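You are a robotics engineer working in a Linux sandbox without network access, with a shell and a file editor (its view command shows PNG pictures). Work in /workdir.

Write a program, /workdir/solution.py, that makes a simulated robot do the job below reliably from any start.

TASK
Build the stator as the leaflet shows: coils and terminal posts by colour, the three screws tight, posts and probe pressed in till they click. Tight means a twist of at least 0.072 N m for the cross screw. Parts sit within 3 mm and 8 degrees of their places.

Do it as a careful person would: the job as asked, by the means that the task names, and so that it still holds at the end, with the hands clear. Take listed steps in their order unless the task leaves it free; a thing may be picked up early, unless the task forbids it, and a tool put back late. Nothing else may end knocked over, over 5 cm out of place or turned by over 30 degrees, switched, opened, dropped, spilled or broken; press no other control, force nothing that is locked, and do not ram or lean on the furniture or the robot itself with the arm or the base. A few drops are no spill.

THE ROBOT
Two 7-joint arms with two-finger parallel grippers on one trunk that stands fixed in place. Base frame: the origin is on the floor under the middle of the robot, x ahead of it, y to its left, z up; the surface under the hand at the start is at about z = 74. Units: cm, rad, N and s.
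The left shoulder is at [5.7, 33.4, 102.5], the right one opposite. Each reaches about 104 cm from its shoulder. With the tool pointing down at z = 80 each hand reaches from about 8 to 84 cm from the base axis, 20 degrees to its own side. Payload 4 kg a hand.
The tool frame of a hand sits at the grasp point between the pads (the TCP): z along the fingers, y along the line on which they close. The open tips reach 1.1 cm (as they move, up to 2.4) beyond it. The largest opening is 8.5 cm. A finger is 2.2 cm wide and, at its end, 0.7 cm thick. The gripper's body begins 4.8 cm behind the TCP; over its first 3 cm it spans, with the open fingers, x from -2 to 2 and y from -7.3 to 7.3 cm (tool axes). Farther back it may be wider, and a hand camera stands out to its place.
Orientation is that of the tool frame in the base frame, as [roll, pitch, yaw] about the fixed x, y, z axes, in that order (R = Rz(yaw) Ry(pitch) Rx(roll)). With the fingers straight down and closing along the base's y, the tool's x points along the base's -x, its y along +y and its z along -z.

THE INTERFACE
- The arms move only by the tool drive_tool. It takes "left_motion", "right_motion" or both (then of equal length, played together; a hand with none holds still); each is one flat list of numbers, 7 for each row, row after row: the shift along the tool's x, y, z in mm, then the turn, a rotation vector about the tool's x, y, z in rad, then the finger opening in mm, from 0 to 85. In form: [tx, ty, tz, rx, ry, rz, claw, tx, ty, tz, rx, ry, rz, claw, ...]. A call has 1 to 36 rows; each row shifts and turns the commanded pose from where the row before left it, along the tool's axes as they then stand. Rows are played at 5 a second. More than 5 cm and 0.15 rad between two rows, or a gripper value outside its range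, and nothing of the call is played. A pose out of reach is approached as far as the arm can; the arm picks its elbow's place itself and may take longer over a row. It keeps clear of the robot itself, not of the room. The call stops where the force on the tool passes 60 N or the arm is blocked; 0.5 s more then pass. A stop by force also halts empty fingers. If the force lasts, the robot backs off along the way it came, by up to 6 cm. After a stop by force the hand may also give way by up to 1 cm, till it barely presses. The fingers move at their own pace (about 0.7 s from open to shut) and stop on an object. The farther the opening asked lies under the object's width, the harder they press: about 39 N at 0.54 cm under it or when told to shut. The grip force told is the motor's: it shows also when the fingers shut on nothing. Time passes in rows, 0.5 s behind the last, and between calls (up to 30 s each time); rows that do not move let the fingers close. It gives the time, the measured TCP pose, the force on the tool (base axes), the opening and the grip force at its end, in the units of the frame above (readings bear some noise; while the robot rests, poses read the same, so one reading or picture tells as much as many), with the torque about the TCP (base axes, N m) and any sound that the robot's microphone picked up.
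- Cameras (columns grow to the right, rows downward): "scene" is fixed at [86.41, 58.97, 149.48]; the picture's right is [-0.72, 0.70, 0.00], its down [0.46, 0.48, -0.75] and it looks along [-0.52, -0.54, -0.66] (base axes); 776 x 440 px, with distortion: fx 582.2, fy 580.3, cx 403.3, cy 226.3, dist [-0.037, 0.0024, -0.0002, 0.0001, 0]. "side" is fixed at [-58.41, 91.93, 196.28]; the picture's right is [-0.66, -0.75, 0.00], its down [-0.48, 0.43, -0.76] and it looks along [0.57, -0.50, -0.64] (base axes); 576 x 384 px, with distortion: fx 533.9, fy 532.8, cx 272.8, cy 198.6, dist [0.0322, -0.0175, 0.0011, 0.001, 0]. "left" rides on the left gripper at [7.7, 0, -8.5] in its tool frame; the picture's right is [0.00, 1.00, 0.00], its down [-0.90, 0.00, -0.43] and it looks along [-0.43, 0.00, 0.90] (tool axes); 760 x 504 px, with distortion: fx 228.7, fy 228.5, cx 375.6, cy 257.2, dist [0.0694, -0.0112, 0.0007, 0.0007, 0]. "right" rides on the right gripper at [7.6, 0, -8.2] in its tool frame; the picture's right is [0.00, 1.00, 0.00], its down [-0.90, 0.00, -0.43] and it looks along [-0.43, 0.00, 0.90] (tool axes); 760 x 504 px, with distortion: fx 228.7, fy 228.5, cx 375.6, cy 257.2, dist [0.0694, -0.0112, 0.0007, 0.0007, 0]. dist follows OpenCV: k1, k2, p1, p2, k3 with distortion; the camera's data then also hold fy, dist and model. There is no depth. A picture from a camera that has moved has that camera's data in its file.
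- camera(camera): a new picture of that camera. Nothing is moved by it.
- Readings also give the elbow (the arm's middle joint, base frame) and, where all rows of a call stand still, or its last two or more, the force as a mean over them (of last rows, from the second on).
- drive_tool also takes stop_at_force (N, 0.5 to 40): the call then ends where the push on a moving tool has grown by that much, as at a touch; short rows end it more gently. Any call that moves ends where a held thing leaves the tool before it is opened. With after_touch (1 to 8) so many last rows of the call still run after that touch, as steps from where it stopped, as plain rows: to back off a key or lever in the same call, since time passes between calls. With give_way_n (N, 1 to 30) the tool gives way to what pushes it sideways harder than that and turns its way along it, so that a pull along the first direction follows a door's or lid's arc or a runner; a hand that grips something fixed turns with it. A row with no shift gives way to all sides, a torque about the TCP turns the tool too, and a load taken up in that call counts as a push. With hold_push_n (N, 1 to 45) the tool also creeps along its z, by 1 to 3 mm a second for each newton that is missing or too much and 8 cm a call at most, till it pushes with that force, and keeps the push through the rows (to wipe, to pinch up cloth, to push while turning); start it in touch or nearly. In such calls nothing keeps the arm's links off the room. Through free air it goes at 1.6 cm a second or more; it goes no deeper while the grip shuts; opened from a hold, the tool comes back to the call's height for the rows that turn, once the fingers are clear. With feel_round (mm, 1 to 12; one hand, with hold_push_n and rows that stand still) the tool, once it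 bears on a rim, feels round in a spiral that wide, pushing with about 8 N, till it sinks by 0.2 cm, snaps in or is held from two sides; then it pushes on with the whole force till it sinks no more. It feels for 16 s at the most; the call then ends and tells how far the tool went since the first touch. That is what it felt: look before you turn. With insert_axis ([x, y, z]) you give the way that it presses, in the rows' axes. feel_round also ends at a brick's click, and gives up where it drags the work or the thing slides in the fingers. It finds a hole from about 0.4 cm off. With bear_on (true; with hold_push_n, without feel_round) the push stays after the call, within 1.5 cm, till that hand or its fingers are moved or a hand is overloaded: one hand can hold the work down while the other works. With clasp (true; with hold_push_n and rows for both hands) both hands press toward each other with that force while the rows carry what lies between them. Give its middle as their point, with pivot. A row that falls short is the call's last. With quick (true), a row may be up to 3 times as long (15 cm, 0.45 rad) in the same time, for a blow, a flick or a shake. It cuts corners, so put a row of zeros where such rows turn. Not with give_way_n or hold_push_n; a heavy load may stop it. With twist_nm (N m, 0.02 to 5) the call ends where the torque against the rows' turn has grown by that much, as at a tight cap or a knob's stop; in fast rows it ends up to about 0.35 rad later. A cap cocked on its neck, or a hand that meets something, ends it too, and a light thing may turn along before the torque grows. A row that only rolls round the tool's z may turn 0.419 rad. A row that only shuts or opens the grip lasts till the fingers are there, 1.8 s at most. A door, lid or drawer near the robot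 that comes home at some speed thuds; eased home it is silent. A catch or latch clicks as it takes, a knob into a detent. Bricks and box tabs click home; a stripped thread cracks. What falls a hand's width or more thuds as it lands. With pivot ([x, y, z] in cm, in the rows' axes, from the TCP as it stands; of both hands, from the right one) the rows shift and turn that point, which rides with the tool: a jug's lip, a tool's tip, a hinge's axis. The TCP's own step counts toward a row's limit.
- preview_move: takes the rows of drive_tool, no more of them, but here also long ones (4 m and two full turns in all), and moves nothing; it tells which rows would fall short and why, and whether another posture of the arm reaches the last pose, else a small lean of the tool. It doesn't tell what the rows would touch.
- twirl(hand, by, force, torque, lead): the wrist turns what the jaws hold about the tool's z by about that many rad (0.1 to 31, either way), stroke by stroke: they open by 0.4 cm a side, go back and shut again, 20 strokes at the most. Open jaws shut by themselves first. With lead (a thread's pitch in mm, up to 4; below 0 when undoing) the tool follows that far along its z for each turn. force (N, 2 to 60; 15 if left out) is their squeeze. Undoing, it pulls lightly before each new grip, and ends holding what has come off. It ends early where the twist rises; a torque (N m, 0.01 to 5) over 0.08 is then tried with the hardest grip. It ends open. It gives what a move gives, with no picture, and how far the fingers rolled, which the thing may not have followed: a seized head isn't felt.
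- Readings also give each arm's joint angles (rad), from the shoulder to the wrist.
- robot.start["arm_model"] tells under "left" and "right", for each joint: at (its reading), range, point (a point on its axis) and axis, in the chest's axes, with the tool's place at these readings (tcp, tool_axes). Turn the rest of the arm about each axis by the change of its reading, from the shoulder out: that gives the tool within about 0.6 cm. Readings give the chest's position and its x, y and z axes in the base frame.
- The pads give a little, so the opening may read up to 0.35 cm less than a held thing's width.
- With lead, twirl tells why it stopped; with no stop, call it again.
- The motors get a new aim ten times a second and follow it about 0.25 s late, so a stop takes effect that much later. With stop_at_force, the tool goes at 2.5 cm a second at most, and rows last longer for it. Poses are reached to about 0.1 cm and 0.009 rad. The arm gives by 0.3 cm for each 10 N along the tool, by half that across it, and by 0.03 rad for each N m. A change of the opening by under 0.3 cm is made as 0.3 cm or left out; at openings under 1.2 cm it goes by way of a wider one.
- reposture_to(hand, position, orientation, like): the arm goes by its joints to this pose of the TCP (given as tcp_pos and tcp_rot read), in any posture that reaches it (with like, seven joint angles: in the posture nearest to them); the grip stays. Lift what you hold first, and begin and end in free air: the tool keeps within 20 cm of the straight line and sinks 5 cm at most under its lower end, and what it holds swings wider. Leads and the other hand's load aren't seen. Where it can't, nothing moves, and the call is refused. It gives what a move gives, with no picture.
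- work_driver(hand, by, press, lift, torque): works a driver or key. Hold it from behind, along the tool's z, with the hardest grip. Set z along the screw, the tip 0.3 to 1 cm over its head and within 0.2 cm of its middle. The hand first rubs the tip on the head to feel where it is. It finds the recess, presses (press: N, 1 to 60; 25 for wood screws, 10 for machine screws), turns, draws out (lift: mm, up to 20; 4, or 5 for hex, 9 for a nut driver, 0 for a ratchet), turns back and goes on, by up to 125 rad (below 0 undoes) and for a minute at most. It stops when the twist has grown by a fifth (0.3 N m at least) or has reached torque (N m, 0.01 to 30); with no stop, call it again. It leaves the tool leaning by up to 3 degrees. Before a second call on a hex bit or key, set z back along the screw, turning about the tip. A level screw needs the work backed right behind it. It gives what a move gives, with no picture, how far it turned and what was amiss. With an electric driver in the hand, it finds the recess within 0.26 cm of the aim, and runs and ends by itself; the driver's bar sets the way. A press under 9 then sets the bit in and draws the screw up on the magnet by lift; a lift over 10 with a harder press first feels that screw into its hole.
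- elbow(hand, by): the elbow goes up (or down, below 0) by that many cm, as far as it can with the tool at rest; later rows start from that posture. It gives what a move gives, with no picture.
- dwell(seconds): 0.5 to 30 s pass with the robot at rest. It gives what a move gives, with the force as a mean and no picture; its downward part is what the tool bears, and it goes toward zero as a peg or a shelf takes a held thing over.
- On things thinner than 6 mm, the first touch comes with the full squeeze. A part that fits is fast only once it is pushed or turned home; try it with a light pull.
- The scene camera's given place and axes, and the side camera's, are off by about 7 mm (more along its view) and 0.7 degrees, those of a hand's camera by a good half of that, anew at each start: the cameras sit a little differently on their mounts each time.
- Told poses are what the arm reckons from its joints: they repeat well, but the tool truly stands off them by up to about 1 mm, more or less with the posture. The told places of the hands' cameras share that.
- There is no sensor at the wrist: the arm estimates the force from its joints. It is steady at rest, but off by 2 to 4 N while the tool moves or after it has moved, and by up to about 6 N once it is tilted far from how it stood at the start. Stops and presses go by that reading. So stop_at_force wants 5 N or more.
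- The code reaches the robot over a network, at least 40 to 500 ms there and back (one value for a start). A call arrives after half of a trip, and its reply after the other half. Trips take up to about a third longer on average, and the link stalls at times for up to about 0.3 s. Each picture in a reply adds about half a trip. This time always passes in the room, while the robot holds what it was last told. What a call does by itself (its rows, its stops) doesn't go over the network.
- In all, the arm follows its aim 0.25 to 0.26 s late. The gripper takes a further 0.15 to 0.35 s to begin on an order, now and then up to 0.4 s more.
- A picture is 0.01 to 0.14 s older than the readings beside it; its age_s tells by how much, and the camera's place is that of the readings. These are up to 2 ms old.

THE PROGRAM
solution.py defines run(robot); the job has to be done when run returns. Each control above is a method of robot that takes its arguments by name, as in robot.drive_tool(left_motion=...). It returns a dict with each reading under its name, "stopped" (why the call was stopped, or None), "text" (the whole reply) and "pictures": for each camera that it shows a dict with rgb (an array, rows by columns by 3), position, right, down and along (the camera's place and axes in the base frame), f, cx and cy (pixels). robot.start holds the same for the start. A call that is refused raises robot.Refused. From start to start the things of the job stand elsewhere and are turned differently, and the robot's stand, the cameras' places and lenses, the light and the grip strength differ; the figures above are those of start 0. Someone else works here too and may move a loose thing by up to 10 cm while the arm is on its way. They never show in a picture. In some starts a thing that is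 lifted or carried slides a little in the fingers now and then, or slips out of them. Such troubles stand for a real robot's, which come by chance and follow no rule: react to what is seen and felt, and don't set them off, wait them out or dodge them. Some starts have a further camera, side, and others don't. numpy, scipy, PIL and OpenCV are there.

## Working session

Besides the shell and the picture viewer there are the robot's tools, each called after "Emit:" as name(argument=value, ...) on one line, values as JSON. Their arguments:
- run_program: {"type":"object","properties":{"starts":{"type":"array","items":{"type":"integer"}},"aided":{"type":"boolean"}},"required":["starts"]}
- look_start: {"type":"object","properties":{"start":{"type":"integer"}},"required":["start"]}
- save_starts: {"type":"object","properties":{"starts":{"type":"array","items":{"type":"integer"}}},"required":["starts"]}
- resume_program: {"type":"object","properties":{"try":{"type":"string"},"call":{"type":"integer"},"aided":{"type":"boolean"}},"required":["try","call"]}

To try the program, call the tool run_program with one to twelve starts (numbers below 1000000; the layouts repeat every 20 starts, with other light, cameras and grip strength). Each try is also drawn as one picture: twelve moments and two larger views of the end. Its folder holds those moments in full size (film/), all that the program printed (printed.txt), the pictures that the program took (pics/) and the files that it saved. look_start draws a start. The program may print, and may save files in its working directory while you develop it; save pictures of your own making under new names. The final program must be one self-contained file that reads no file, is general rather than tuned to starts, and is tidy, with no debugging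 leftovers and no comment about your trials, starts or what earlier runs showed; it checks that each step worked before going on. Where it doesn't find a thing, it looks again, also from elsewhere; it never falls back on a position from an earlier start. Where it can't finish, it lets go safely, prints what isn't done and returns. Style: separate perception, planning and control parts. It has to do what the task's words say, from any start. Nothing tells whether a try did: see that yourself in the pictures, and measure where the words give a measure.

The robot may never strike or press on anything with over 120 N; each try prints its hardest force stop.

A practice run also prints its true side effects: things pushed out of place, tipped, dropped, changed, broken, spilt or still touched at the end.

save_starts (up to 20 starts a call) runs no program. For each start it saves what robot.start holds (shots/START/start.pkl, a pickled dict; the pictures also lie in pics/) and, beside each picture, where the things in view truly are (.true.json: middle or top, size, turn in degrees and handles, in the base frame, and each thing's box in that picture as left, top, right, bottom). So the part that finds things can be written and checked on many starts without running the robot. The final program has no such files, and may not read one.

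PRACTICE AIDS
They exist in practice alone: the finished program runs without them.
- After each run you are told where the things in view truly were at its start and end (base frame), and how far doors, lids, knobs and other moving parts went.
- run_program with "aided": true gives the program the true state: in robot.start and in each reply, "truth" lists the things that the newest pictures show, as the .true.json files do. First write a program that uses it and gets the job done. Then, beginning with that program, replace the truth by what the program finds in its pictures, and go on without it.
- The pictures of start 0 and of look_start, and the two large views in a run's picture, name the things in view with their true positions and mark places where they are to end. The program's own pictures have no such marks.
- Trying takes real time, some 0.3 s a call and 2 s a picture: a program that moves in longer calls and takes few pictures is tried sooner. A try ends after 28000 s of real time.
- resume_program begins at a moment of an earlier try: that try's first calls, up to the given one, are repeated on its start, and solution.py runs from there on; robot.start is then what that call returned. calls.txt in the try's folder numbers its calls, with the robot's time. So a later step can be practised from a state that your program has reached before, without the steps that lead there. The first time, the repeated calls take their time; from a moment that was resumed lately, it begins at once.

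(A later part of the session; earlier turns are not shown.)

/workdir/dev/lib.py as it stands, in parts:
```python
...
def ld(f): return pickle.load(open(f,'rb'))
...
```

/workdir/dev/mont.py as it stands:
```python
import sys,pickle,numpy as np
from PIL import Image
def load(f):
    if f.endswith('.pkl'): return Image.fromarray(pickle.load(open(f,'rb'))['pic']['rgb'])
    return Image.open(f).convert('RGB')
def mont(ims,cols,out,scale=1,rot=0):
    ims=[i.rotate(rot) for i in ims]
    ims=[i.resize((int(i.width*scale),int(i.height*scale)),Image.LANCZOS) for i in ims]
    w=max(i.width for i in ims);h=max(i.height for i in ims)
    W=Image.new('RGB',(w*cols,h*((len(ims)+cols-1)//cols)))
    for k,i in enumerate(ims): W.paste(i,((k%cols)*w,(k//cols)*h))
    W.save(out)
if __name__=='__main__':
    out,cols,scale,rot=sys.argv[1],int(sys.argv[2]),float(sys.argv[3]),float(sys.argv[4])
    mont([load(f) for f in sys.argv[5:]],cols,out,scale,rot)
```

View /workdir/start0/pics/000_right.png

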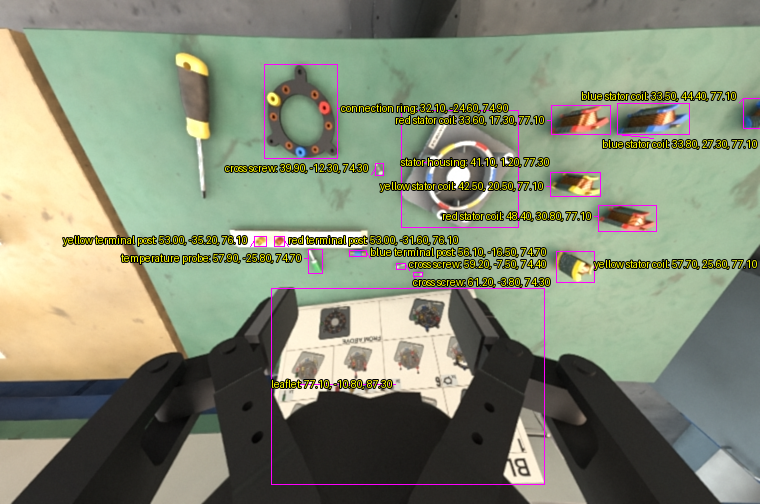

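View /workdir/start0/pics/000_scene.png

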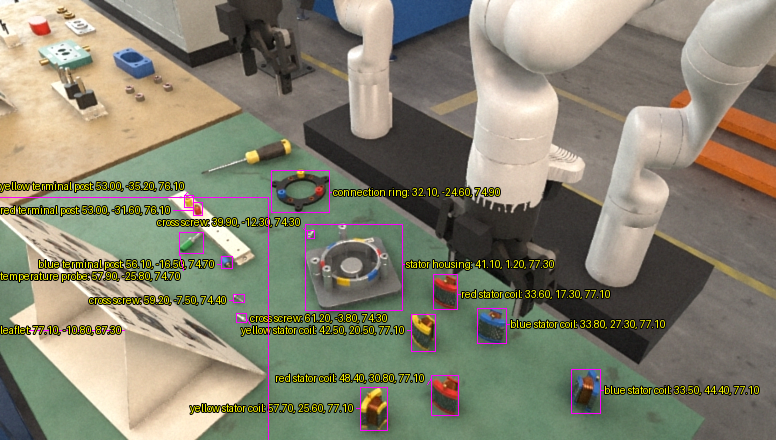

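```bash
cd /workdir; cat > /tmp/v.py <<'E'
import sys; sys.path.insert(0,'dev')
from mont import *
R='runs/006_start0/'
ims=[load(R+n+'.pkl').crop((180,60,580,400)) for n in 'h1 r1 c1 k0 k2 p0 p2 s0 s2'.split()]
mont(ims,3,'tmp/a.png',1.3)
E
python /tmp/v.py; python - <<'E'
import pickle,numpy as np,json
st=pickle.load(open('/workdir/shots/0/start.pkl','rb'))
print(st.keys()); print(st['arm_model']); print(st['text'][:1500])
print(json.load(open('/workdir/shots/0/pics/000_right.true.json')))
E
```

```text
dict_keys(['stopped', 'text', 'clock', 'left_tcp_pos', 'left_tcp_rot', 'left_ft_force', 'left_torque', 'left_finger_gap', 'left_grasp_force', 'left_joint angles', 'left_elbow', 'right_tcp_pos', 'right_tcp_rot', 'right_ft_force', 'right_torque', 'right_finger_gap', 'right_grasp_force', 'right_joint angles', 'right_elbow', 'chest position', 'chest axes', 'pictures', 'arm_model'])
{'left': {'at': [-0.68661, 0.44384, -0.96813, 1.59855, 0.37542, 1.29957, 2.80248], 'range': [[-3.05433, 3.05433], [-2.19911, 2.19911], [-3.05433, 3.05433], [0.03491, 2.53073], [-3.05433, 3.05433], [-2.04204, 2.04204], [-3.05433, 3.05433]], 'point': [[6.0, 33.0, -12.84], [5.66, 33.42, 0.0], [12.24, 39.64, 19.0], [19.09, 44.78, 38.22], [37.89, 37.53, 32.85], [47.51, 34.12, 30.01], [47.49, 34.1, 13.27]], 'axis': [[0.0, 0.0, -1.0], [-0.6339, 0.7734, 0.0], [0.3321, 0.2722, 0.9031], [0.2161, 0.91, -0.3538], [0.9085, -0.3202, -0.2684], [0.3322, 0.9432, -0.0006], [-0.0008, -0.0004, -1.0]], 'slides': [False, False, False, False, False, False, False], 'tcp': [47.48, 34.09, -0.94], 'tool_axes': [[-1.0, -0.0005, 0.0008], [-0.0005, 1.0, -0.0004], [-0.0008, -0.0004, -1.0]]}, 'right': {'at': [0.13317, 0.33091, -0.50649, 1.37654, 0.15708, 1.47376, 2.50961], 'range': [[-3.05433, 3.05433], [-2.19911, 2.19911], [-3.05433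, 3.05433], [0.03491, 2.53073], [-3.05433, 3.05433], [-2.04204, 2.04204], [-3.05433, 3.05433]], 'point': [[6.0, -33.0, -12.84], [6.07, -33.53, 0.0], [12.93, -33.26, 19.9], [19.34, -31.84, 39.89], [35.72, -19.07, 37.99], [44.22, -12.83, 36.97], [44.2, -12.78, 20.22]], 'axis': [[0.0, 0.0, 1.0], [-0.1327, 0.9912, 0.0], [-0.322, -0.0431, -0.9458], [-0.5708, 0.8058, 0.1576], [-0.8033, -0.5878, 0.0962], [-0.5904, 0.8071, 0.0019], [0.0006, -0.002, 1.0]], 'slides': [False, False, False, False, False, False, False], 'tcp': [44.19, -12.75, 6.02], 'tool_axes': [[-1.0, 0.0004, 0.0006], [0.0004, 1.0, 0.002], [-0.0006, 0.002, -1.0]]}}
clock: 0.0
left_tcp_pos: [47.49, 34.1, 101.54]
left_tcp_rot: [3.141, 0.0, 3.141]
left_ft_force: [0.0, 0.0, 0.0]
left_torque: [0.0, 0.0, 0.0]
left_finger_gap: 8.53
left_grasp_force: 0.1
left_joint angles: [-0.686, 0.443, -0.969, 1.599, 0.375, 1.3, 2.803]
left_elbow: [19.09, 44.79, 140.7]
right_tcp_pos: [44.21, -12.74, 108.49]
right_tcp_rot: [3.14, 0.0, -3.142]
right_ft_force: [0.0, 0.0, 0.0]
right_torque: [0.0, 0.0, 0.0]
right_finger_gap: 8.53
right_grasp_force: 0.0
right_joint angles: [0.133, 0.332, -0.506, 1.377, 0.157, 1.473, 2.51]
right_elbow: [19.3, -31.8, 142.4]
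chest position: [-0.0, -0.0, 102.49]
chest axes: [[1.0, 0.0, 0.0], [0.0, 1.0, 0.0], [0.0, 0.0, 1.0]]
{'time_s': 0.0, 'things': [{'name': 'stator housing', 'centre': [41.1, 1.2, 77.3], 'size': [14.6, 14.6, 6.5], 'yaw': -26.0, 'tilt': 0, 'foot_top_z': [74.0, 80.5], 'box': [401, 110, 518, 227]}, {'name': 'red stator coil', 'centre': [33.6, 17.3, 77.1], 'size': [2.8, 4.1, 6.2], 'yaw': 15.0, 'tilt': 0, 'foot_top_z': [74.0, 80.2], 'box': [551, 105, 610, 134]}, {'name': 'yellow stator coil', 'centre': [57.7, 25.6, 77.1], 'size': [2.8, 4.1, 6.2], 'yaw': -81.0, 'tilt': 0, 'foot_top_z': [74.0, 80.2], 'box': [556, 251, 594, 282]}, {'name': 'blue stator coil', 'centre': [33.5, 44.4, 77.1], 'size': [2.8, 4.1, 6.2], 'yaw': 132.0, 'tilt': 0, 'foot_top_z': [74.0, 80.2], 'box': [743, 98, 781, 128]}, {'name': 'red stator coil', 'centre': [48.4, 30.8, 77.1], 'size': [2.8, 4.1, 6.2], 'yaw': 9.0, 'tilt': 0, 'foot_top_z': [74.0, 80.2], 'box': [598, 205, 656, 231]}, {'name': 'yellow stator coil', 'centre': [42.5, 20.5, 77.1], 'size': [2.8, 4.1, 6.2], 'yaw': -7.0, 'tilt': 0, 'foot_top_z': [74.0, 80.2], 'box': [550, 172, 600, 196]}, {'name': 'blue stator coil', 'centre': [33.8, 27.3, 77.1], 'size': [2.8, 4.1, 6.2], 'yaw': 22.0, 'tilt': 0, 'foot_top_z': [74.0, 80.2], 'box': [617, 103, 689, 134]}, {'name': 'connection ring', 'centre': [32.1, -24.6, 74.9], 'size': [11.6, 12.0, 1.9], 'yaw': -97.0, 'tilt': 0, 'foot_top_z': [74.0, 75.9], 'handles': [[37.3, -25.3, 75.3]], 'box': [264, 64, 337, 158]}, {'name': 'cross screw', 'centre': [39.9, -12.3, 74.3], 'size': [0.9, 0.9, 2.0], 'yaw': 153.0, 'tilt': 81, 'foot_top_z': [73.6, 75.0], 'box': [375, 163, 383, 175]}, {'name': 'cross screw', 'centre': [61.2, -3.8, 74.3], 'size': [0.9, 0.9, 2.0], 'yaw': -24.0, 'tilt': 81, 'foot_top_z': [73.6, 75.0], 'box': [413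, 272, 422, 276]}, {'name': 'cross screw', 'centre': [59.2, -7.5, 74.4], 'size': [0.9, 0.9, 2.0], 'yaw': 104.0, 'tilt': 81, 'foot_top_z': [73.7, 75.0], 'box': [396, 263, 405, 269]}, {'name': 'red terminal post', 'centre': [53.0, -31.6, 76.1], 'size': [1.4, 1.4, 3.4], 'yaw': -90.0, 'tilt': 0, 'foot_top_z': [74.4, 77.8], 'box': [274, 236, 284, 246]}, {'name': 'yellow terminal post', 'centre': [53.0, -35.2, 76.1], 'size': [1.4, 1.4, 3.4], 'yaw': -90.0, 'tilt': 0, 'foot_top_z': [74.4, 77.8], 'box': [254, 236, 266, 246]}, {'name': 'blue terminal post', 'centre': [56.1, -16.5, 74.7], 'size': [1.4, 1.4, 3.4], 'yaw': 87.0, 'tilt': 90, 'foot_top_z': [74.0, 75.4], 'box': [349, 250, 366, 256]}, {'name': 'temperature probe', 'centre': [57.9, -25.8, 74.7], 'size': [1.4, 1.4, 5.4], 'yaw': 16.0, 'tilt': 91, 'foot_top_z': [73.9, 75.5], 'box': [308, 249, 322, 273]}, {'name': 'leaflet', 'centre': [77.1, -10.8, 87.3], 'size': [42.0, 19.3, 26.5], 'yaw': -82.0, 'tilt': 0, 'foot_top_z': [74.0, 100.5], 'box': [271, 288, 544, 484]}]}
```

View /workdir/tmp/a.png

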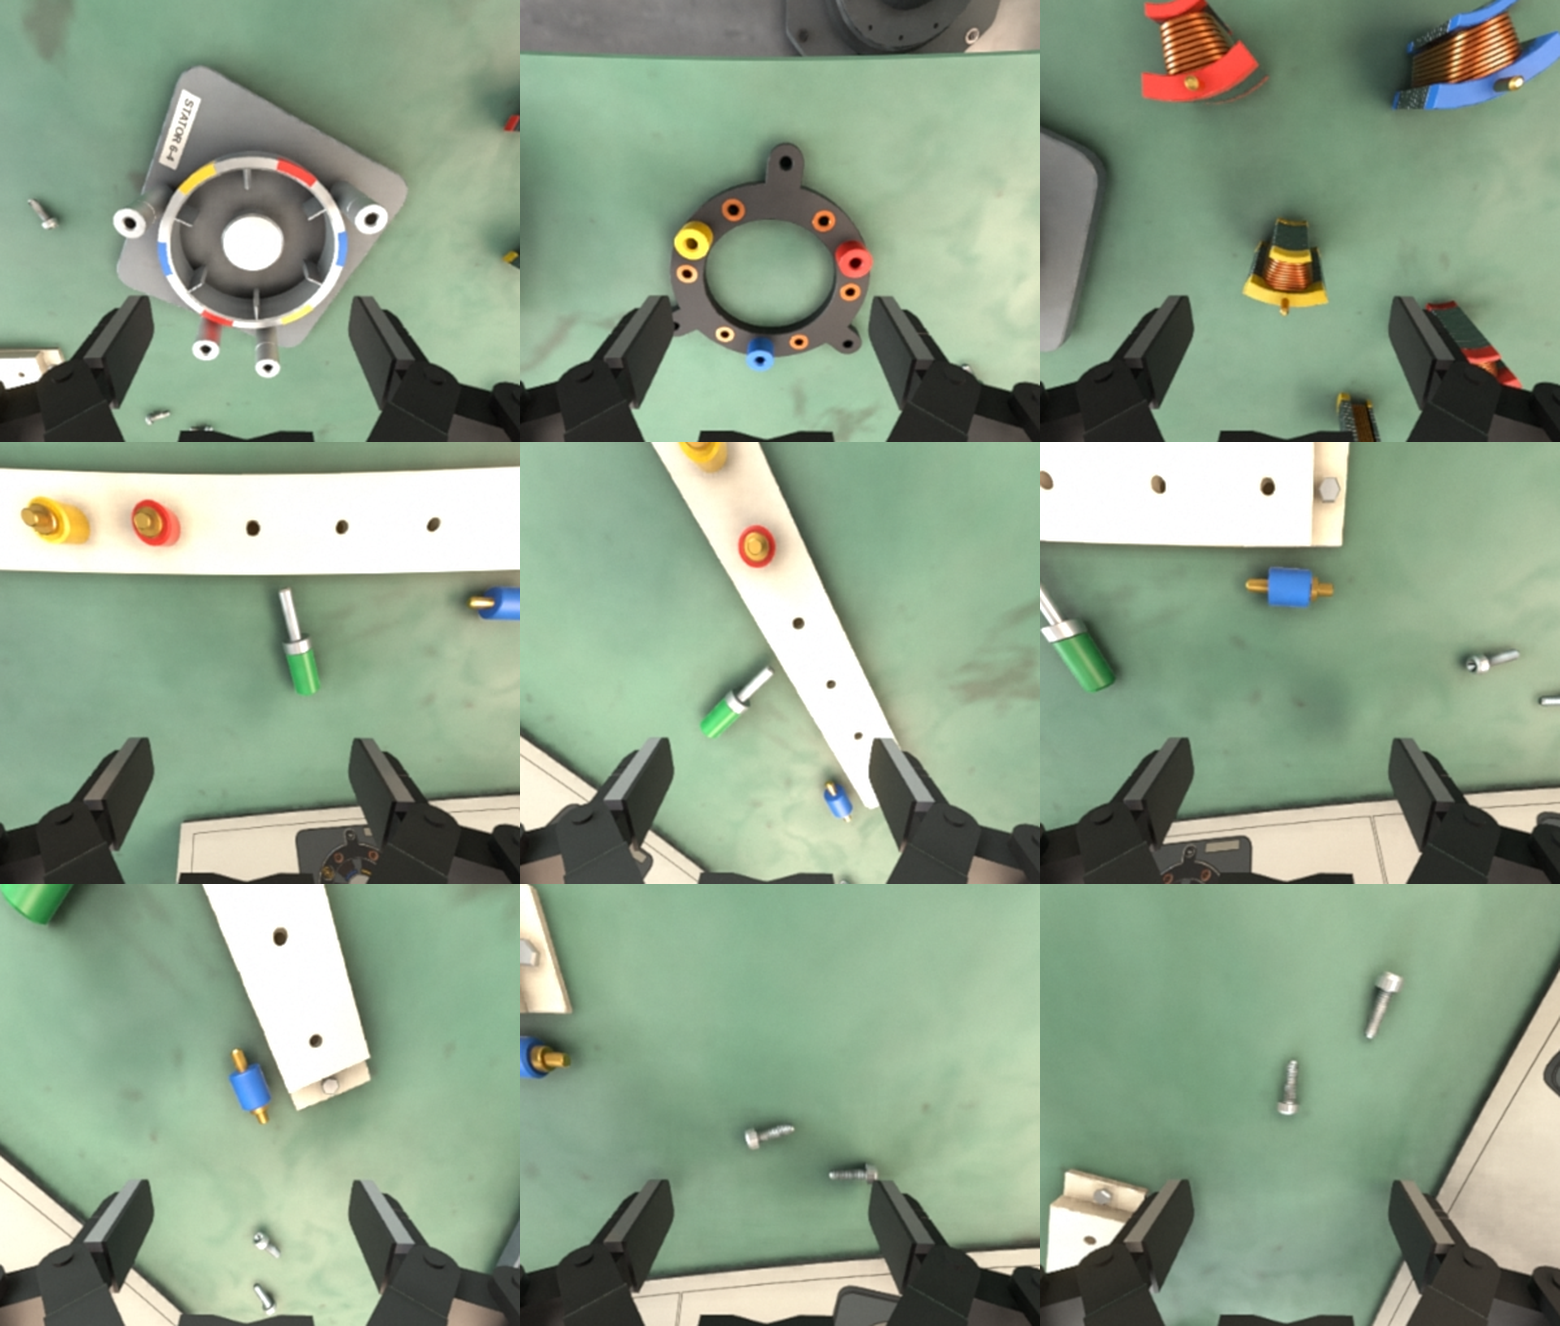

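```bash
cd /workdir; cat > src/10_common.py <<'E'
"""Builds the stator of the leaflet: six coils, the ring, three screws, three posts and the probe.

Units are cm, rad, N and s. Poses are 4 x 4 matrices, in the base frame unless said otherwise.
The file has five parts: geometry, perception, planning, control and the job.
"""
import itertools
import re
from dataclasses import dataclass

import cv2
import numpy as np
from scipy.spatial.transform import Rotation

# ======================================================================================
# Geometry: poses, and the shapes of the hand and the parts
# ======================================================================================

UP = np.array([0.0, 0.0, 1.0])
DOWN = np.diag([-1.0, 1.0, -1.0])
rad = np.radians


def frame(axes=np.eye(3), origin=(0, 0, 0)):
    pose = np.eye(4)
    pose[:3, :3] = axes
    pose[:3, 3] = origin
    return pose


def shift(x=0.0, y=0.0, z=0.0):
    return frame(origin=(x, y, z))


def turn(x=0.0, y=0.0, z=0.0):
    return frame(cv2.Rodrigues(np.array([x, y, z], float))[0])


def step(six):
    """The pose of a shift and a rotation vector."""
    return shift(*six[:3]) @ turn(*six[3:])


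def upright(x, y, z, yaw=0.0):
    return shift(x, y, z) @ turn(z=yaw)


def raised(pose, height):
    return shift(z=height) @ pose


def along(axis, origin, hint=UP):
    """A frame with its z along the axis and its x as near to the hint as can be."""
    z = unit(axis)
    if abs(z @ unit(hint)) > 0.999:
        hint = np.roll(hint, 1)
    y = unit(np.cross(z, hint))
    return frame(np.c_[np.cross(y, z), y, z], origin)


def inverse(pose):
    return frame(pose[:3, :3].T, -pose[:3, :3].T @ pose[:3, 3])


def apply(pose, points):
    return np.asarray(points, float) @ pose[:3, :3].T + pose[:3, 3]


def unit(vectors):
    vectors = np.asarray(vectors, float)
    return vectors / np.maximum(np.linalg.norm(vectors, axis=-1, keepdims=True), 1e-9)


def polar(radius, angle, z=0.0):
    return np.stack(np.broadcast_arrays(radius * np.cos(angle), radius * np.sin(angle), z), -1)


def wrap(angle):
    return (angle + np.pi) % (2 * np.pi) - np.pi


def yaw_of(pose):
    return np.arctan2(pose[1, 0], pose[0, 0])


def distance(a, b):
    """Level distance between points."""
    return np.linalg.norm(np.asarray(a, float)[..., :2] - np.asarray(b, float)[..., :2], axis=-1)


def angle_between(a, b):
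    return np.arccos(np.clip(unit(a) @ unit(b), -1, 1))


def rotation_between(a, b):
    """The rotation vector from pose a to pose b, in the axes of a."""
    return Rotation.from_matrix(a[:3, :3].T @ b[:3, :3]).as_rotvec()


def apart(a, b):
    """Distance and angle between two poses."""
    return np.linalg.norm(a[:3, 3] - b[:3, 3]), np.linalg.norm(rotation_between(a, b))


def between(a, b, count):
    """Evenly spaced poses after a, up to b."""
    rotation = rotation_between(a, b)
    return [shift(*(t * (b[:3, 3] - a[:3, 3]))) @ a @ turn(*(t * rotation))
            for t in np.arange(1, count + 1) / count]


PAD_HALF_WIDTH, PAD_THICKNESS, PAD_LENGTH, WIDEST = 1.1, 0.72, 3.75, 8.5


def fingertip(gap):
    """How far the tips reach beyond the TCP at an opening."""
    return 2.42 + 0.869 * (np.sqrt(5.715 ** 2 - (gap / 2 - 0.364) ** 2) - 5.703)


# The housing's frame lies on the bench under the stator's axis, with the probe's pillar on x.
# Seated coils share that axis; the seated ring shares the frame, lifted onto the pillars.
PLATE_HALF, PLATE_TOP, RIM_TOP, PILLAR_TOP = 7.3, 1.2, 3.86, 6.5
POCKETS = {"red": rad([0, 180]), "yellow": rad([60, 240]), "blue": rad([120, 300])}
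EARS, EAR_CIRCLE = rad([35, 145, 270]), 6.1
SOCKETS = {"blue": rad(90), "red": rad(210), "yellow": rad(330)}
SOCKET_CIRCLE, SOCKET_TOP = 4.4, 1.87
PROBE_HOLE = np.array([6.3, 0.0, 5.45])
RING_INNER, RING_OUTER, RING_TOP = 3.51, 5.21, 0.8
COIL_INNER, COIL_OUTER, COIL_TOP, PIN_CIRCLE, PIN_TOP = 2.04, 4.63, 5.17, 4.3, 6.2
COIL_MIDDLE = np.array([3.3, 0.0, 3.0])
RACK_HALF, RACK_TOP, RACK_PITCH = np.array([12.2, 1.7]), 1.3, 3.6
LEAFLET_SIZE = np.array([42.0, 19.3, 26.5])


@dataclass(frozen=True)
class Peg:
    """A turned part. Its frame has the origin at the tip and z towards the head.

    A section is (from, to, radius, material).
    """
    name: str
    sections: tuple
    lean: float = 0.0

    @property
    def length(self):
        return self.sections[-1][1]

    @property
    def radius(self):
        return max(section[2] for section in self.sections)

    @property
    def shoulder(self):
        return self.sections[0][1]

    @property
    def middle(self):
        return np.array([0.0, 0.0, self.length / 2])


SCREW = Peg("screw", ((0, 1.6, 0.21, "steel"), (1.6, 2.0, 0.43, "steel")), lean=rad(9))
PROBE = Peg("probe", ((0, 2.4, 0.28, "steel"), (2.4, 3.0, 0.7, "steel"), (3.0, 5.4, 0.62, "green")))
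POSTS = {colour: Peg(colour + " post", ((0, 0.9, 0.25, "brass"), (0.9, 2.5, 0.7, colour),
                                        (2.5, 2.75, 0.45, "brass"), (2.75, 3.4, 0.25, "brass")))
         for colour in SOCKETS}


class Setback(Exception):
    """A step didn't work; it may be tried again."""
E
python - <<'E'
import json,glob,numpy as np
for s in range(20):
    seen={}
    for f in sorted(glob.glob(f'/workdir/shots/{s}/pics/*.true.json')):
        for t in json.load(open(f))['things']: seen[(t['name'],tuple(t['centre']))]=t
    T=list(seen.values())
    g=lambda n:[t for t in T if n in t['name']]
    h=g('housing')[0];L=g('leaflet');R=g('ring')
    print(s,'H',h['centre'][:2],h['yaw'],'L',(L[0]['centre'][:2],L[0]['yaw']) if L else None,'R',R[0]['centre'][:2] if R else None,'|',' '.join(f"{t['name'][0]}{t['centre'][0]:.0f},{t['centre'][1]:.0f}{'^' if t['tilt']<20 else ''}" for t in g('screw')+g('post')+g('probe')))
E
```

```text
0 H [41.1, 1.2] -26.0 L ([77.1, -10.8], -82.0) R [32.1, -24.6] | c40,-12 c61,-4 c59,-8 r53,-32^ y53,-35^ b56,-16 t58,-26
1 H [57.5, 10.5] 82.0 L None R [41.8, -8.2] | c57,-11 c58,-17 c70,-25 c48,-27^ r63,-30^ y76,-25 b68,-32 t55,-36
2 H [58.1, 13.2] 52.0 L None R [43.0, -15.0] | c64,0 c53,-1 c68,-11 c41,-30^ r69,-17 y53,-15 b63,-17 t69,-28
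3 H [42.0, -9.0] -144.0 L None R [39.8, -28.0] | c62,-9 c66,-25 c70,-25 c43,-42^ r78,-25 y61,-46 b71,-20 t52,-57
4 H [34.0, 9.2] 179.0 L ([72.7, 8.6], -96.0) R [31.3, -20.8] | c46,0 c49,1 c53,-23 r60,-24 y42,-22 b59,-19 t61,-34
5 H [56.9, 2.3] 29.0 L None R [52.5, -18.8] | c70,4 c71,-5 c81,-17 c52,-35^ r82,-22 y74,-26 b62,-18 t83,-32
6 H [68.7, 7.7] -114.0 L None R [50.4, -12.8] | c71,-7 c74,-10 c68,-19^ c54,-33^ r76,-27 y83,-36 b77,-14 t77,-33
7 H [52.0, 8.3] -110.0 L None R [42.6, -15.2] | c60,-6 c53,-9 c62,-21 c48,-35^ r54,-26 y73,-29 b68,-23 t70,-34
8 H [42.6, 3.7] 180.0 L None R [35.3, -16.6] | c61,-17 c54,-4 c45,-14 c35,-30^ r67,-28 y48,-31 b59,-23 t56,-45
9 H [41.6, 5.4] -152.0 L ([72.4, 15.8], -91.0) R [33.8, -13.1] | c67,-10 c60,-7 c56,-18 r66,-32 y66,-15 b73,-11 t40,-38
10 H [58.9, 3.5] 177.0 L None R [41.6, -8.4] | c56,-9 c46,-18 c61,-10 c45,-37^ r69,-26 y72,-32 b52,-30 t67,-46
11 H [37.1, -8.2] 13.0 L None R [36.2, -29.6] | c58,-26 c53,-26^ c47,-39 c39,-45^ r65,-34 y59,-40 b59,-36 t54,-52
12 H [50.3, 2.5] -11.0 L None R [45.1, -22.1] | c58,-9 c57,-14 c58,-23 c45,-35^ r63,-27^ y52,-44 b78,-25 t69,-38
13 H [29.3, 4.2] 169.0 L ([63.4, 6.9], -85.0) R [28.5, -15.8] | c39,-8 c48,-16^ c41,-26 r42,-22 y63,-25 b57,-21 t46,-41
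14 H [35.4, -6.1] 130.0 L ([71.5, 5.2], -89.0) R [29.8, -28.0] | c51,-6 c56,-7 c42,-32 r61,-22 y54,-38 b68,-20 t63,-44
15 H [48.2, 1.8] -113.0 L ([76.7, 5.6], -93.0) R [36.2, -21.0] | c61,2 c63,-13 c64,-5 r63,-27 y69,-23 b64,-21 t51,-39
16 H [67.6, -3.0] -69.0 L None R [47.7, -20.2] | c54,-3 c60,-18 c63,-25 c50,-41^ r62,-33 y58,-32 b77,-29 t58,-25
17 H [56.9, 1.6] -16.0 L None R [43.4, -16.9] | c73,-17 c71,-11 c68,-20 c50,-29^ r51,-35 y45,-42 b63,-23^ t69,-37
18 H [57.5, -9.9] 175.0 L None R [38.0, -29.9] | c71,-14 c58,-32 c69,-29 c46,-46^ r73,-46 y72,-51 b57,-37 t67,-59
19 H [62.7, 6.9] -101.0 L None R [44.0, -17.3] | c52,-4 c57,-12 c71,-12 c45,-35^ r76,-15 y81,-22 b68,-20 t68,-36
```

```bash
cd /workdir; cat > src/30_planning.py <<'E'


# ======================================================================================
# Planning: what the arms can reach, what is in their way, and how to get there
# ======================================================================================

class Kinematics:
    """One arm's model. All methods work on many postures at once."""

    def __init__(self, model, chest):
        self.zero = np.array(model["at"])
        self.low, self.high = np.array(model["range"]).T + np.array([[0.1], [-0.1]])
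        self.points = apply(chest, model["point"])
        self.axes = unit(np.array(model["axis"]) @ chest[:3, :3].T)
        tool_axes = Rotation.from_matrix(np.array(model["tool_axes"]).T).as_matrix()
        self.tool = chest @ frame(tool_axes, model["tcp"])
        self.shoulder = self.points[1]

    def forward(self, joints):
        """The joints' places and axes, and the tool's pose."""
        angles = np.atleast_2d(joints) - self.zero
        moved = np.tile(np.eye(4), (len(angles), 1, 1))
        points, axes = [], []
        for angle, point, axis in zip(angles.T, self.points, self.axes):
            points.append(moved[:, :3, :3] @ point + moved[:, :3, 3])
            axes.append(moved[:, :3, :3] @ axis)
            cross = np.cross(np.eye(3), axis)
            link = np.tile(np.eye(4), (len(angles), 1, 1))
            link[:, :3, :3] += (np.sin(angle)[:, None, None] * cross
                                + (1 - np.cos(angle))[:, None, None] * (cross @ cross))
            link[:, :3, 3] = point - link[:, :3, :3] @ point
            moved = moved @ link
        return np.stack(points, 1), np.stack(axes, 1), moved @ self.tool

    def solve(self, poses, seeds, rounds=30):
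        """Postures near the seeds that reach the poses, and which of them do."""
        joints = np.clip(np.atleast_2d(seeds), self.low, self.high)
        poses = np.broadcast_to(poses, (len(joints), 4, 4))
        for count in range(rounds + 1):
            points, axes, tools = self.forward(joints)
            twist = Rotation.from_matrix(poses[:, :3, :3] @ tools[:, :3, :3].transpose(0, 2, 1))
            error = np.c_[(poses[:, :3, 3] - tools[:, :3, 3]) / 30, twist.as_rotvec()]
            if count == rounds:
                return joints, np.linalg.norm(error, axis=1) < 0.002
            columns = np.concatenate([np.cross(axes, tools[:, None, :3, 3] - points) / 30, axes], 2)
            jacobian = columns.transpose(0, 2, 1)
            damping = 1e-4 + 0.05 * (error ** 2).sum(1)
            pseudo = columns @ np.linalg.inv(jacobian @ columns + damping[:, None, None] * np.eye(6))
            ease = -0.3 * self.strain(joints)[1] * (count < rounds - 8)
            change = ease + (pseudo @ (error - (jacobian @ ease[..., None])[..., 0])[..., None])[..., 0]
            change /= np.maximum(1, np.abs(change).max(1, keepdims=True) / 0.5)
            joints = np.clip(joints + change, self.low, self.high)

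    def strain(self, joints):
        """How far the elbow is swung out and joints crowd their limits; also the gradient."""
        over = np.maximum(joints - self.high + 0.35, 0) - np.maximum(self.low + 0.35 - joints, 0)
        swing = joints * [0, 0, 1, 0, 0, 0, 0]
        return (2 * over ** 2 + 0.25 * swing ** 2).sum(-1), 4 * over + 0.5 * swing

    def seeds(self, pose):
        """Elbow-up postures that face the pose, with the wrist turned various ways."""
        wrist = apply(pose, [0, 0, -31]) - self.points[0]
        heading = np.clip(np.arctan2(wrist[1], wrist[0]) * np.sign(self.axes[0, 2]), -2, 2)
        wrists = [(0, 1.0)] if pose[2, 2] < -0.8 else [(0, -1.0), (-1.5, 1.2), (1.5, 1.2),
                                                       (-1.5, -1.2), (1.5, -1.2)]
        return np.array([[heading, 0.7, 0, 1.5, roll, bend, spin]
                         for roll, bend in wrists for spin in (-2, 0, 2)])

    def links(self, joints):
        """Balls (x, y, z, radius) along the column, upper arm and forearm."""
        points = self.forward(joints)[0]
        centres = [points[:, 0] - 8 * UP, points[:, 0], points[:, 1]]
        centres += [points[:, a] + t * (points[:, b] - points[:, a])
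                    for a, b in ((1, 3), (3, 5)) for t in np.linspace(0.2, 1, 5)]
        centres = np.stack(centres, 1)
        return np.concatenate([centres, np.full(centres.shape[:2] + (1,), 5.5)], 2)


def hand_balls(gap):
    """Balls (x, y, z, radius) that cover the hand and wrist, in the tool frame."""
    tip, half, skin = fingertip(gap), gap / 2, PAD_THICKNESS / 2
    finger = [(x, half + skin, tip - z, skin)
              for x in np.linspace(-1, 1, 4) * (PAD_HALF_WIDTH - skin) for z in (skin, 1.0, 1.7, 2.4)]
    finger += [(0, half + 0.8, tip - 3.9, 1.3), (0, half + 1.5, tip - 5.4, 1.7),
               (0, 3.3 + gap / 4, -5.5, 2.0), (0, 4.0 + gap / 7, -8.0, 2.0), (0, 1.6, -7.0, 2.3),
               (7.8, 1.2, -9.0, 2.6)]
    wrist = [(0, 0, z, 4.8) for z in (-12, -16, -20, -25, -30)] + [(6, 0, -17, 3.5), (4.5, 0, -10.5, 2.4)]
    return np.r_[finger, np.array(finger) * [1, -1, 1, 1], wrist]


def place_balls(poses, balls):
    poses = np.reshape(poses, (-1, 4, 4))
    centres = balls[:, :3] @ poses[:, :3, :3].transpose(0, 2, 1) + poses[:, None, :3, 3]
    return np.concatenate([centres, np.broadcast_to(balls[:, 3:], centres.shape[:2] + (1,))], 2)


def solid(pose, outline, low, high):
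    """The planes (normal, offset) of a prism over a convex anticlockwise outline."""
    outline = np.asarray(outline, float)
    sides = np.roll(outline, -1, 0) - outline
    normals = unit(np.c_[sides[:, 1], -sides[:, 0], np.zeros(len(sides))])
    offsets = np.r_[(normals[:, :2] * outline).sum(1), -low, high]
    normals = np.r_[normals, [-UP, UP]] @ pose[:3, :3].T
    return np.c_[normals, offsets + normals @ pose[:3, 3]]


def block(pose, half_x, half_y, low, high):
    return solid(pose, np.array([[1, 1], [-1, 1], [-1, -1], [1, -1]]) * [half_x, half_y], low, high)


def drum(pose, radius, low, high):
    return solid(pose, polar(radius * 1.035, np.arange(12) * np.pi / 6)[:, :2], low, high)


class Surroundings:
    """What an arm has to keep clear of: the bench, convex solids and the other arm's balls."""

    def __init__(self, bench, solids, balls):
        self.bench, self.solids, self.balls = bench, solids, balls

    def clearance(self, balls):
        """The least room that each set of balls has."""
        centres, radii = balls[..., :3], balls[..., 3]
        room = np.full(radii.shape, np.inf)
        for planes in self.solids:
            room = np.minimum(room, (centres @ planes[:, :3].T - planes[:, 3]).max(-1))
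        if len(self.balls):
            squares = ((centres ** 2).sum(-1)[..., None] - 2 * centres @ self.balls[:, :3].T
                       + (self.balls[:, :3] ** 2).sum(-1))
            room = np.minimum(room, (np.sqrt(np.maximum(squares, 0)) - self.balls[:, 3]).min(-1))
        above = centres[..., 2] - self.bench + np.where(radii < 0.5, 1.0, 0.0)
        return (np.minimum(room, above) - radii).min(-1)


class Planner:
    """Finds postures and routes for one arm, as it stands, in given surroundings."""

    def __init__(self, kinematics, joints, surroundings):
        self.kinematics, self.joints, self.surroundings = kinematics, joints, surroundings

    def hand_room(self, poses, gap):
        return self.surroundings.clearance(place_balls(poses, hand_balls(gap)))

    def postures(self, poses):
        """The easiest posture for each pose and its cost, which is infinite out of reach."""
        arm = self.kinematics
        best, costs = np.tile(self.joints, (len(poses), 1)), np.full(len(poses), np.inf)
        near = [k for k, pose in enumerate(poses)
                if np.linalg.norm(apply(pose, [0, 0, -31]) - arm.shoulder) < 74.5]
        if not near:
            return best, costs
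        seeds = [np.r_[arm.seeds(poses[k]), [self.joints]] for k in near]
        owners = np.repeat(near, [len(group) for group in seeds])
        joints, reached = arm.solve(np.array(poses)[owners], np.concatenate(seeds))
        reached &= (self.surroundings.clearance(arm.links(joints)) > 1) & (np.abs(joints[:, 2]) < 1.6)
        cost = arm.strain(joints)[0] + 0.04 * np.abs(joints - self.joints).sum(1)
        for owner, posture, value in zip(owners[reached], joints[reached], cost[reached]):
            if value < costs[owner]:
                best[owner], costs[owner] = posture, value
        return best, costs

    def stroke_costs(self, strokes):
        """Postures and costs for strokes: lists of poses, passed in line from the first on."""
        if not len(strokes):
            return np.zeros((0, 7)), np.zeros(0)
        strokes = np.array(strokes)
        postures, costs = self.postures(strokes[:, 0])
        alive = np.flatnonzero(np.isfinite(costs))
        joints = postures[alive]
        for poses in strokes[alive, 1:].transpose(1, 0, 2, 3) if len(alive) else ():
            joints, reached = self.kinematics.solve(poses, joints, 14)
            costs[alive] += np.where(reached, self.kinematics.strain(joints)[0], np.inf)
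        return postures, costs

    def hop_is_clear(self, first, last, balls, margin):
        """Whether the arm may go by its joints from one posture to another."""
        count = int(8 + 12 * np.abs(last - first).max())
        joints = first + np.linspace(0, 1, count)[:, None] * (last - first)
        tools = self.kinematics.forward(joints)[2]
        path = tools[:, :3, 3]
        line = path[0] + np.linspace(0, 1, count)[:, None] * (path[-1] - path[0])
        if np.linalg.norm(path - line, axis=1).max() > 16 or path[:, 2].min() < line[:, 2].min() - 3.5:
            return False
        room = self.surroundings.clearance(np.concatenate(
            [place_balls(tools, balls), self.kinematics.links(joints)], 1))
        gone = np.linalg.norm(path - path[0], axis=1), np.linalg.norm(path - path[-1], axis=1)
        wanted = np.minimum(room[0] + 0.2 * gone[0], room[-1] + 0.2 * gone[1]) - 0.2
        return bool((room >= np.minimum(margin, wanted)).all())

    def route(self, goal, balls, barred=(), margin=2.5):
        """Postures that lead to the goal posture by clear hops, or None."""
        arm = self.kinematics
        first, last = arm.forward([self.joints, goal])[2]
        poses, seeds = [], []
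        for t in np.linspace(0, 1, 5):
            seed = self.joints + t * (goal - self.joints)
            pose = arm.forward(seed)[2][0]
            pose[:3, 3] = first[:3, 3] + t * (last[:3, 3] - first[:3, 3])
            back = unit((arm.shoulder - pose[:3, 3]) * [1, 1, 0])
            for lift, draw in ((6, 0), (8, 8), (20, 0), (20, 14), (20, -12)):
                poses.append(shift(*(lift * UP + draw * back)) @ pose)
                seeds.append(seed)
        stops, reached = arm.solve(np.array(poses), np.array(seeds))
        stops = stops[reached]
        stops = stops[self.surroundings.clearance(place_balls(arm.forward(stops)[2], balls)) > margin]
        nodes = np.r_[[self.joints, goal], stops]
        queue, done = [(0.0, (0,))], set()
        while queue:
            queue.sort(reverse=True)
            cost, path = queue.pop()
            node = path[-1]
            if node in done:
                continue
            if len(path) > 1:
                hop = nodes[path[-2]], nodes[node]
                if any(np.allclose(hop, bar, atol=0.1) for bar in barred):
                    continue
                if not self.hop_is_clear(*hop, balls, margin):
                    continue
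            if node == 1:
                return nodes[list(path[1:])]
            done.add(node)
            left = np.linalg.norm(nodes - goal, axis=1)
            queue += [(cost - left[node] + 1 + np.linalg.norm(nodes[k] - nodes[node]) + left[k], path + (k,))
                      for k in range(1, len(nodes)) if k not in done]
        return None
E
cat > dev/t4.py <<'E'
from lib import *
st=ld('/workdir/shots/0/start.pkl')
chest=frame(np.array(st['chest axes']).T,st['chest position'])
for n in ('left','right'):
    K=Kinematics(st['arm_model'][n],chest);q=np.array(st[n+'_joint angles'])
    print(K.forward(q)[2][0],st[n+'_tcp_pos'])
    P=Planner(K,q,Surroundings(74,[],np.zeros((0,4))))
    poses=[shift(50,0,82)@turn(z=a)@frame(DOWN) for a in np.arange(0,6.2,.52)]
    t=time.time();J,c=P.postures(poses);print(time.time()-t);print(np.c_[J,c])
    poses=[shift(45,-15,86)@turn(z=a)@frame(DOWN)@turn(y=-np.pi/2) for a in np.arange(0,6.2,.52)]
    print(poses[0])
    t=time.time();J,c=P.postures(poses);print(time.time()-t);print(np.c_[J,c])
    t=time.time();print(P.route(J[np.argmin(c)],hand_balls(1)),time.time()-t)
E
cd dev; python t4.py
```

```text
[[ -1.      0.001  -0.001  47.447]
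 [  0.001   1.     -0.     34.024]
 [  0.001  -0.     -1.    101.575]
 [  0.      0.      0.      1.   ]] [47.49, 34.1, 101.54]
0.026494741439819336
[[ 0.53   0.807 -0.198  1.423  0.179  0.929  2.366  0.151]
 [ 0.553  0.803 -0.157  1.424  0.142  0.926  1.874  0.171]
 [ 0.568  0.801 -0.13   1.425  0.117  0.924  1.372  0.192]
 [ 0.589  0.798 -0.092  1.426  0.083  0.922  0.878  0.213]
 [ 0.531  0.807 -0.197  1.423  0.177  0.929  0.287  0.234]
 [ 0.557  0.802 -0.15   1.424  0.135  0.925 -0.201  0.254]
 [ 0.582  0.799 -0.105  1.425  0.095  0.922 -0.691  0.275]
 [ 0.605  0.796 -0.063  1.426  0.057  0.921 -1.183  0.297]
 [ 0.628  0.794 -0.024  1.427  0.021  0.92  -1.676  0.32 ]
 [ 0.649  0.793  0.014  1.429 -0.012  0.92  -2.17   0.343]
 [ 0.704  0.793  0.111  1.431 -0.099  0.923 -2.625  0.374]
 [ 0.354  0.868 -0.531  1.414  0.481  0.99   2.709  0.196]]
[[ -0.   0.   1.  45.]
 [  0.   1.   0. -15.]
 [ -1.   0.  -0.  86.]
 [  0.   0.   0.   1.]]
0.03255033493041992
[[ 1.37   1.242 -0.051  1.613  1.762  1.565  0.291  0.319]
 [ 1.492  1.455  0.297  0.891  1.083  1.668  0.837  0.362]
 [-0.686  0.443 -0.969  1.599  0.375  1.3    2.803    inf]
 [-0.686  0.443 -0.969  1.599  0.375  1.3    2.803    inf]
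 [-0.686  0.443 -0.969  1.599  0.375  1.3    2.803    inf]
 [-0.686  0.443 -0.969  1.599  0.375  1.3    2.803    inf]
 [-0.686  0.443 -0.969  1.599  0.375  1.3    2.803    inf]
 [-0.686  0.443 -0.969  1.599  0.375  1.3    2.803    inf]
 [ 0.323  1.358 -0.101  1.165  1.797 -1.612  2.517  0.317]
 [ 0.287  1.228 -0.163  1.794 -1.864  1.387 -0.073  0.325]
 [ 0.434  1.283 -0.325  2.147 -2.616  1.645  0.405  0.396]
 [ 1.299  1.224  0.148  2.102  2.463  1.623 -0.221  0.401]]
None 0.03676724433898926
[[ -1.      0.001  -0.001  44.213]
 [  0.001   1.      0.002 -12.764]
 [  0.001   0.002  -1.    108.449]
 [  0.      0.      0.      1.   ]] [44.21, -12.74, 108.49]
0.027289390563964844
[[ 0.58   0.799 -0.109  1.425  0.098  0.923  2.427  0.085]
 [ 0.378  0.856 -0.484  1.415  0.437  0.978  2.696  0.147]
 [ 0.732  0.794  0.161  1.433 -0.143  0.926 -2.634  0.319]
 [ 0.651  0.793  0.017  1.429 -0.015  0.92  -2.211  0.28 ]
 [ 0.629  0.794 -0.021  1.428  0.019  0.92  -1.717  0.257]
 [ 0.607  0.796 -0.06   1.427  0.054  0.921 -1.223  0.234]
 [ 0.584  0.799 -0.102  1.425  0.091  0.922 -0.732  0.212]
 [ 0.559  0.802 -0.146  1.424  0.131  0.925 -0.242  0.19 ]
 [ 0.533  0.807 -0.193  1.423  0.174  0.929  0.247  0.172]
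 [ 0.604  0.796 -0.066  1.427  0.059  0.921  0.852  0.15 ]
 [ 0.58   0.799 -0.108  1.425  0.098  0.923  1.344  0.128]
 [ 0.555  0.803 -0.153  1.424  0.138  0.925  1.833  0.107]]
[[ -0.   0.   1.  45.]
 [  0.   1.   0. -15.]
 [ -1.   0.  -0.  86.]
 [  0.   0.   0.   1.]]
0.04755234718322754
[[ 0.133  0.332 -0.506  1.377  0.157  1.473  2.51     inf]
 [ 0.133  0.332 -0.506  1.377  0.157  1.473  2.51     inf]
 [-0.494  1.328 -0.149  2.351 -1.708  1.484  0.546  0.424]
 [-0.424  1.219 -0.134  1.885 -1.197  1.468 -0.084  0.256]
 [-0.362  1.339 -0.354  1.364 -0.732  1.667 -0.554  0.275]
 [ 0.133  0.332 -0.506  1.377  0.157  1.473  2.51     inf]
 [ 0.133  0.332 -0.506  1.377  0.157  1.473  2.51     inf]
 [ 0.133  0.332 -0.506  1.377  0.157  1.473  2.51     inf]
 [ 0.133  0.332 -0.506  1.377  0.157  1.473  2.51     inf]
 [ 1.332  1.786  1.469  0.993  2.941 -1.91  -1.784  1.591]
 [ 1.205  1.269  0.216  1.512  0.894  1.637  0.414  0.25 ]
 [ 1.197  1.211 -0.02   2.011  1.374  1.573 -0.082  0.279]]
None 0.05316591262817383
```

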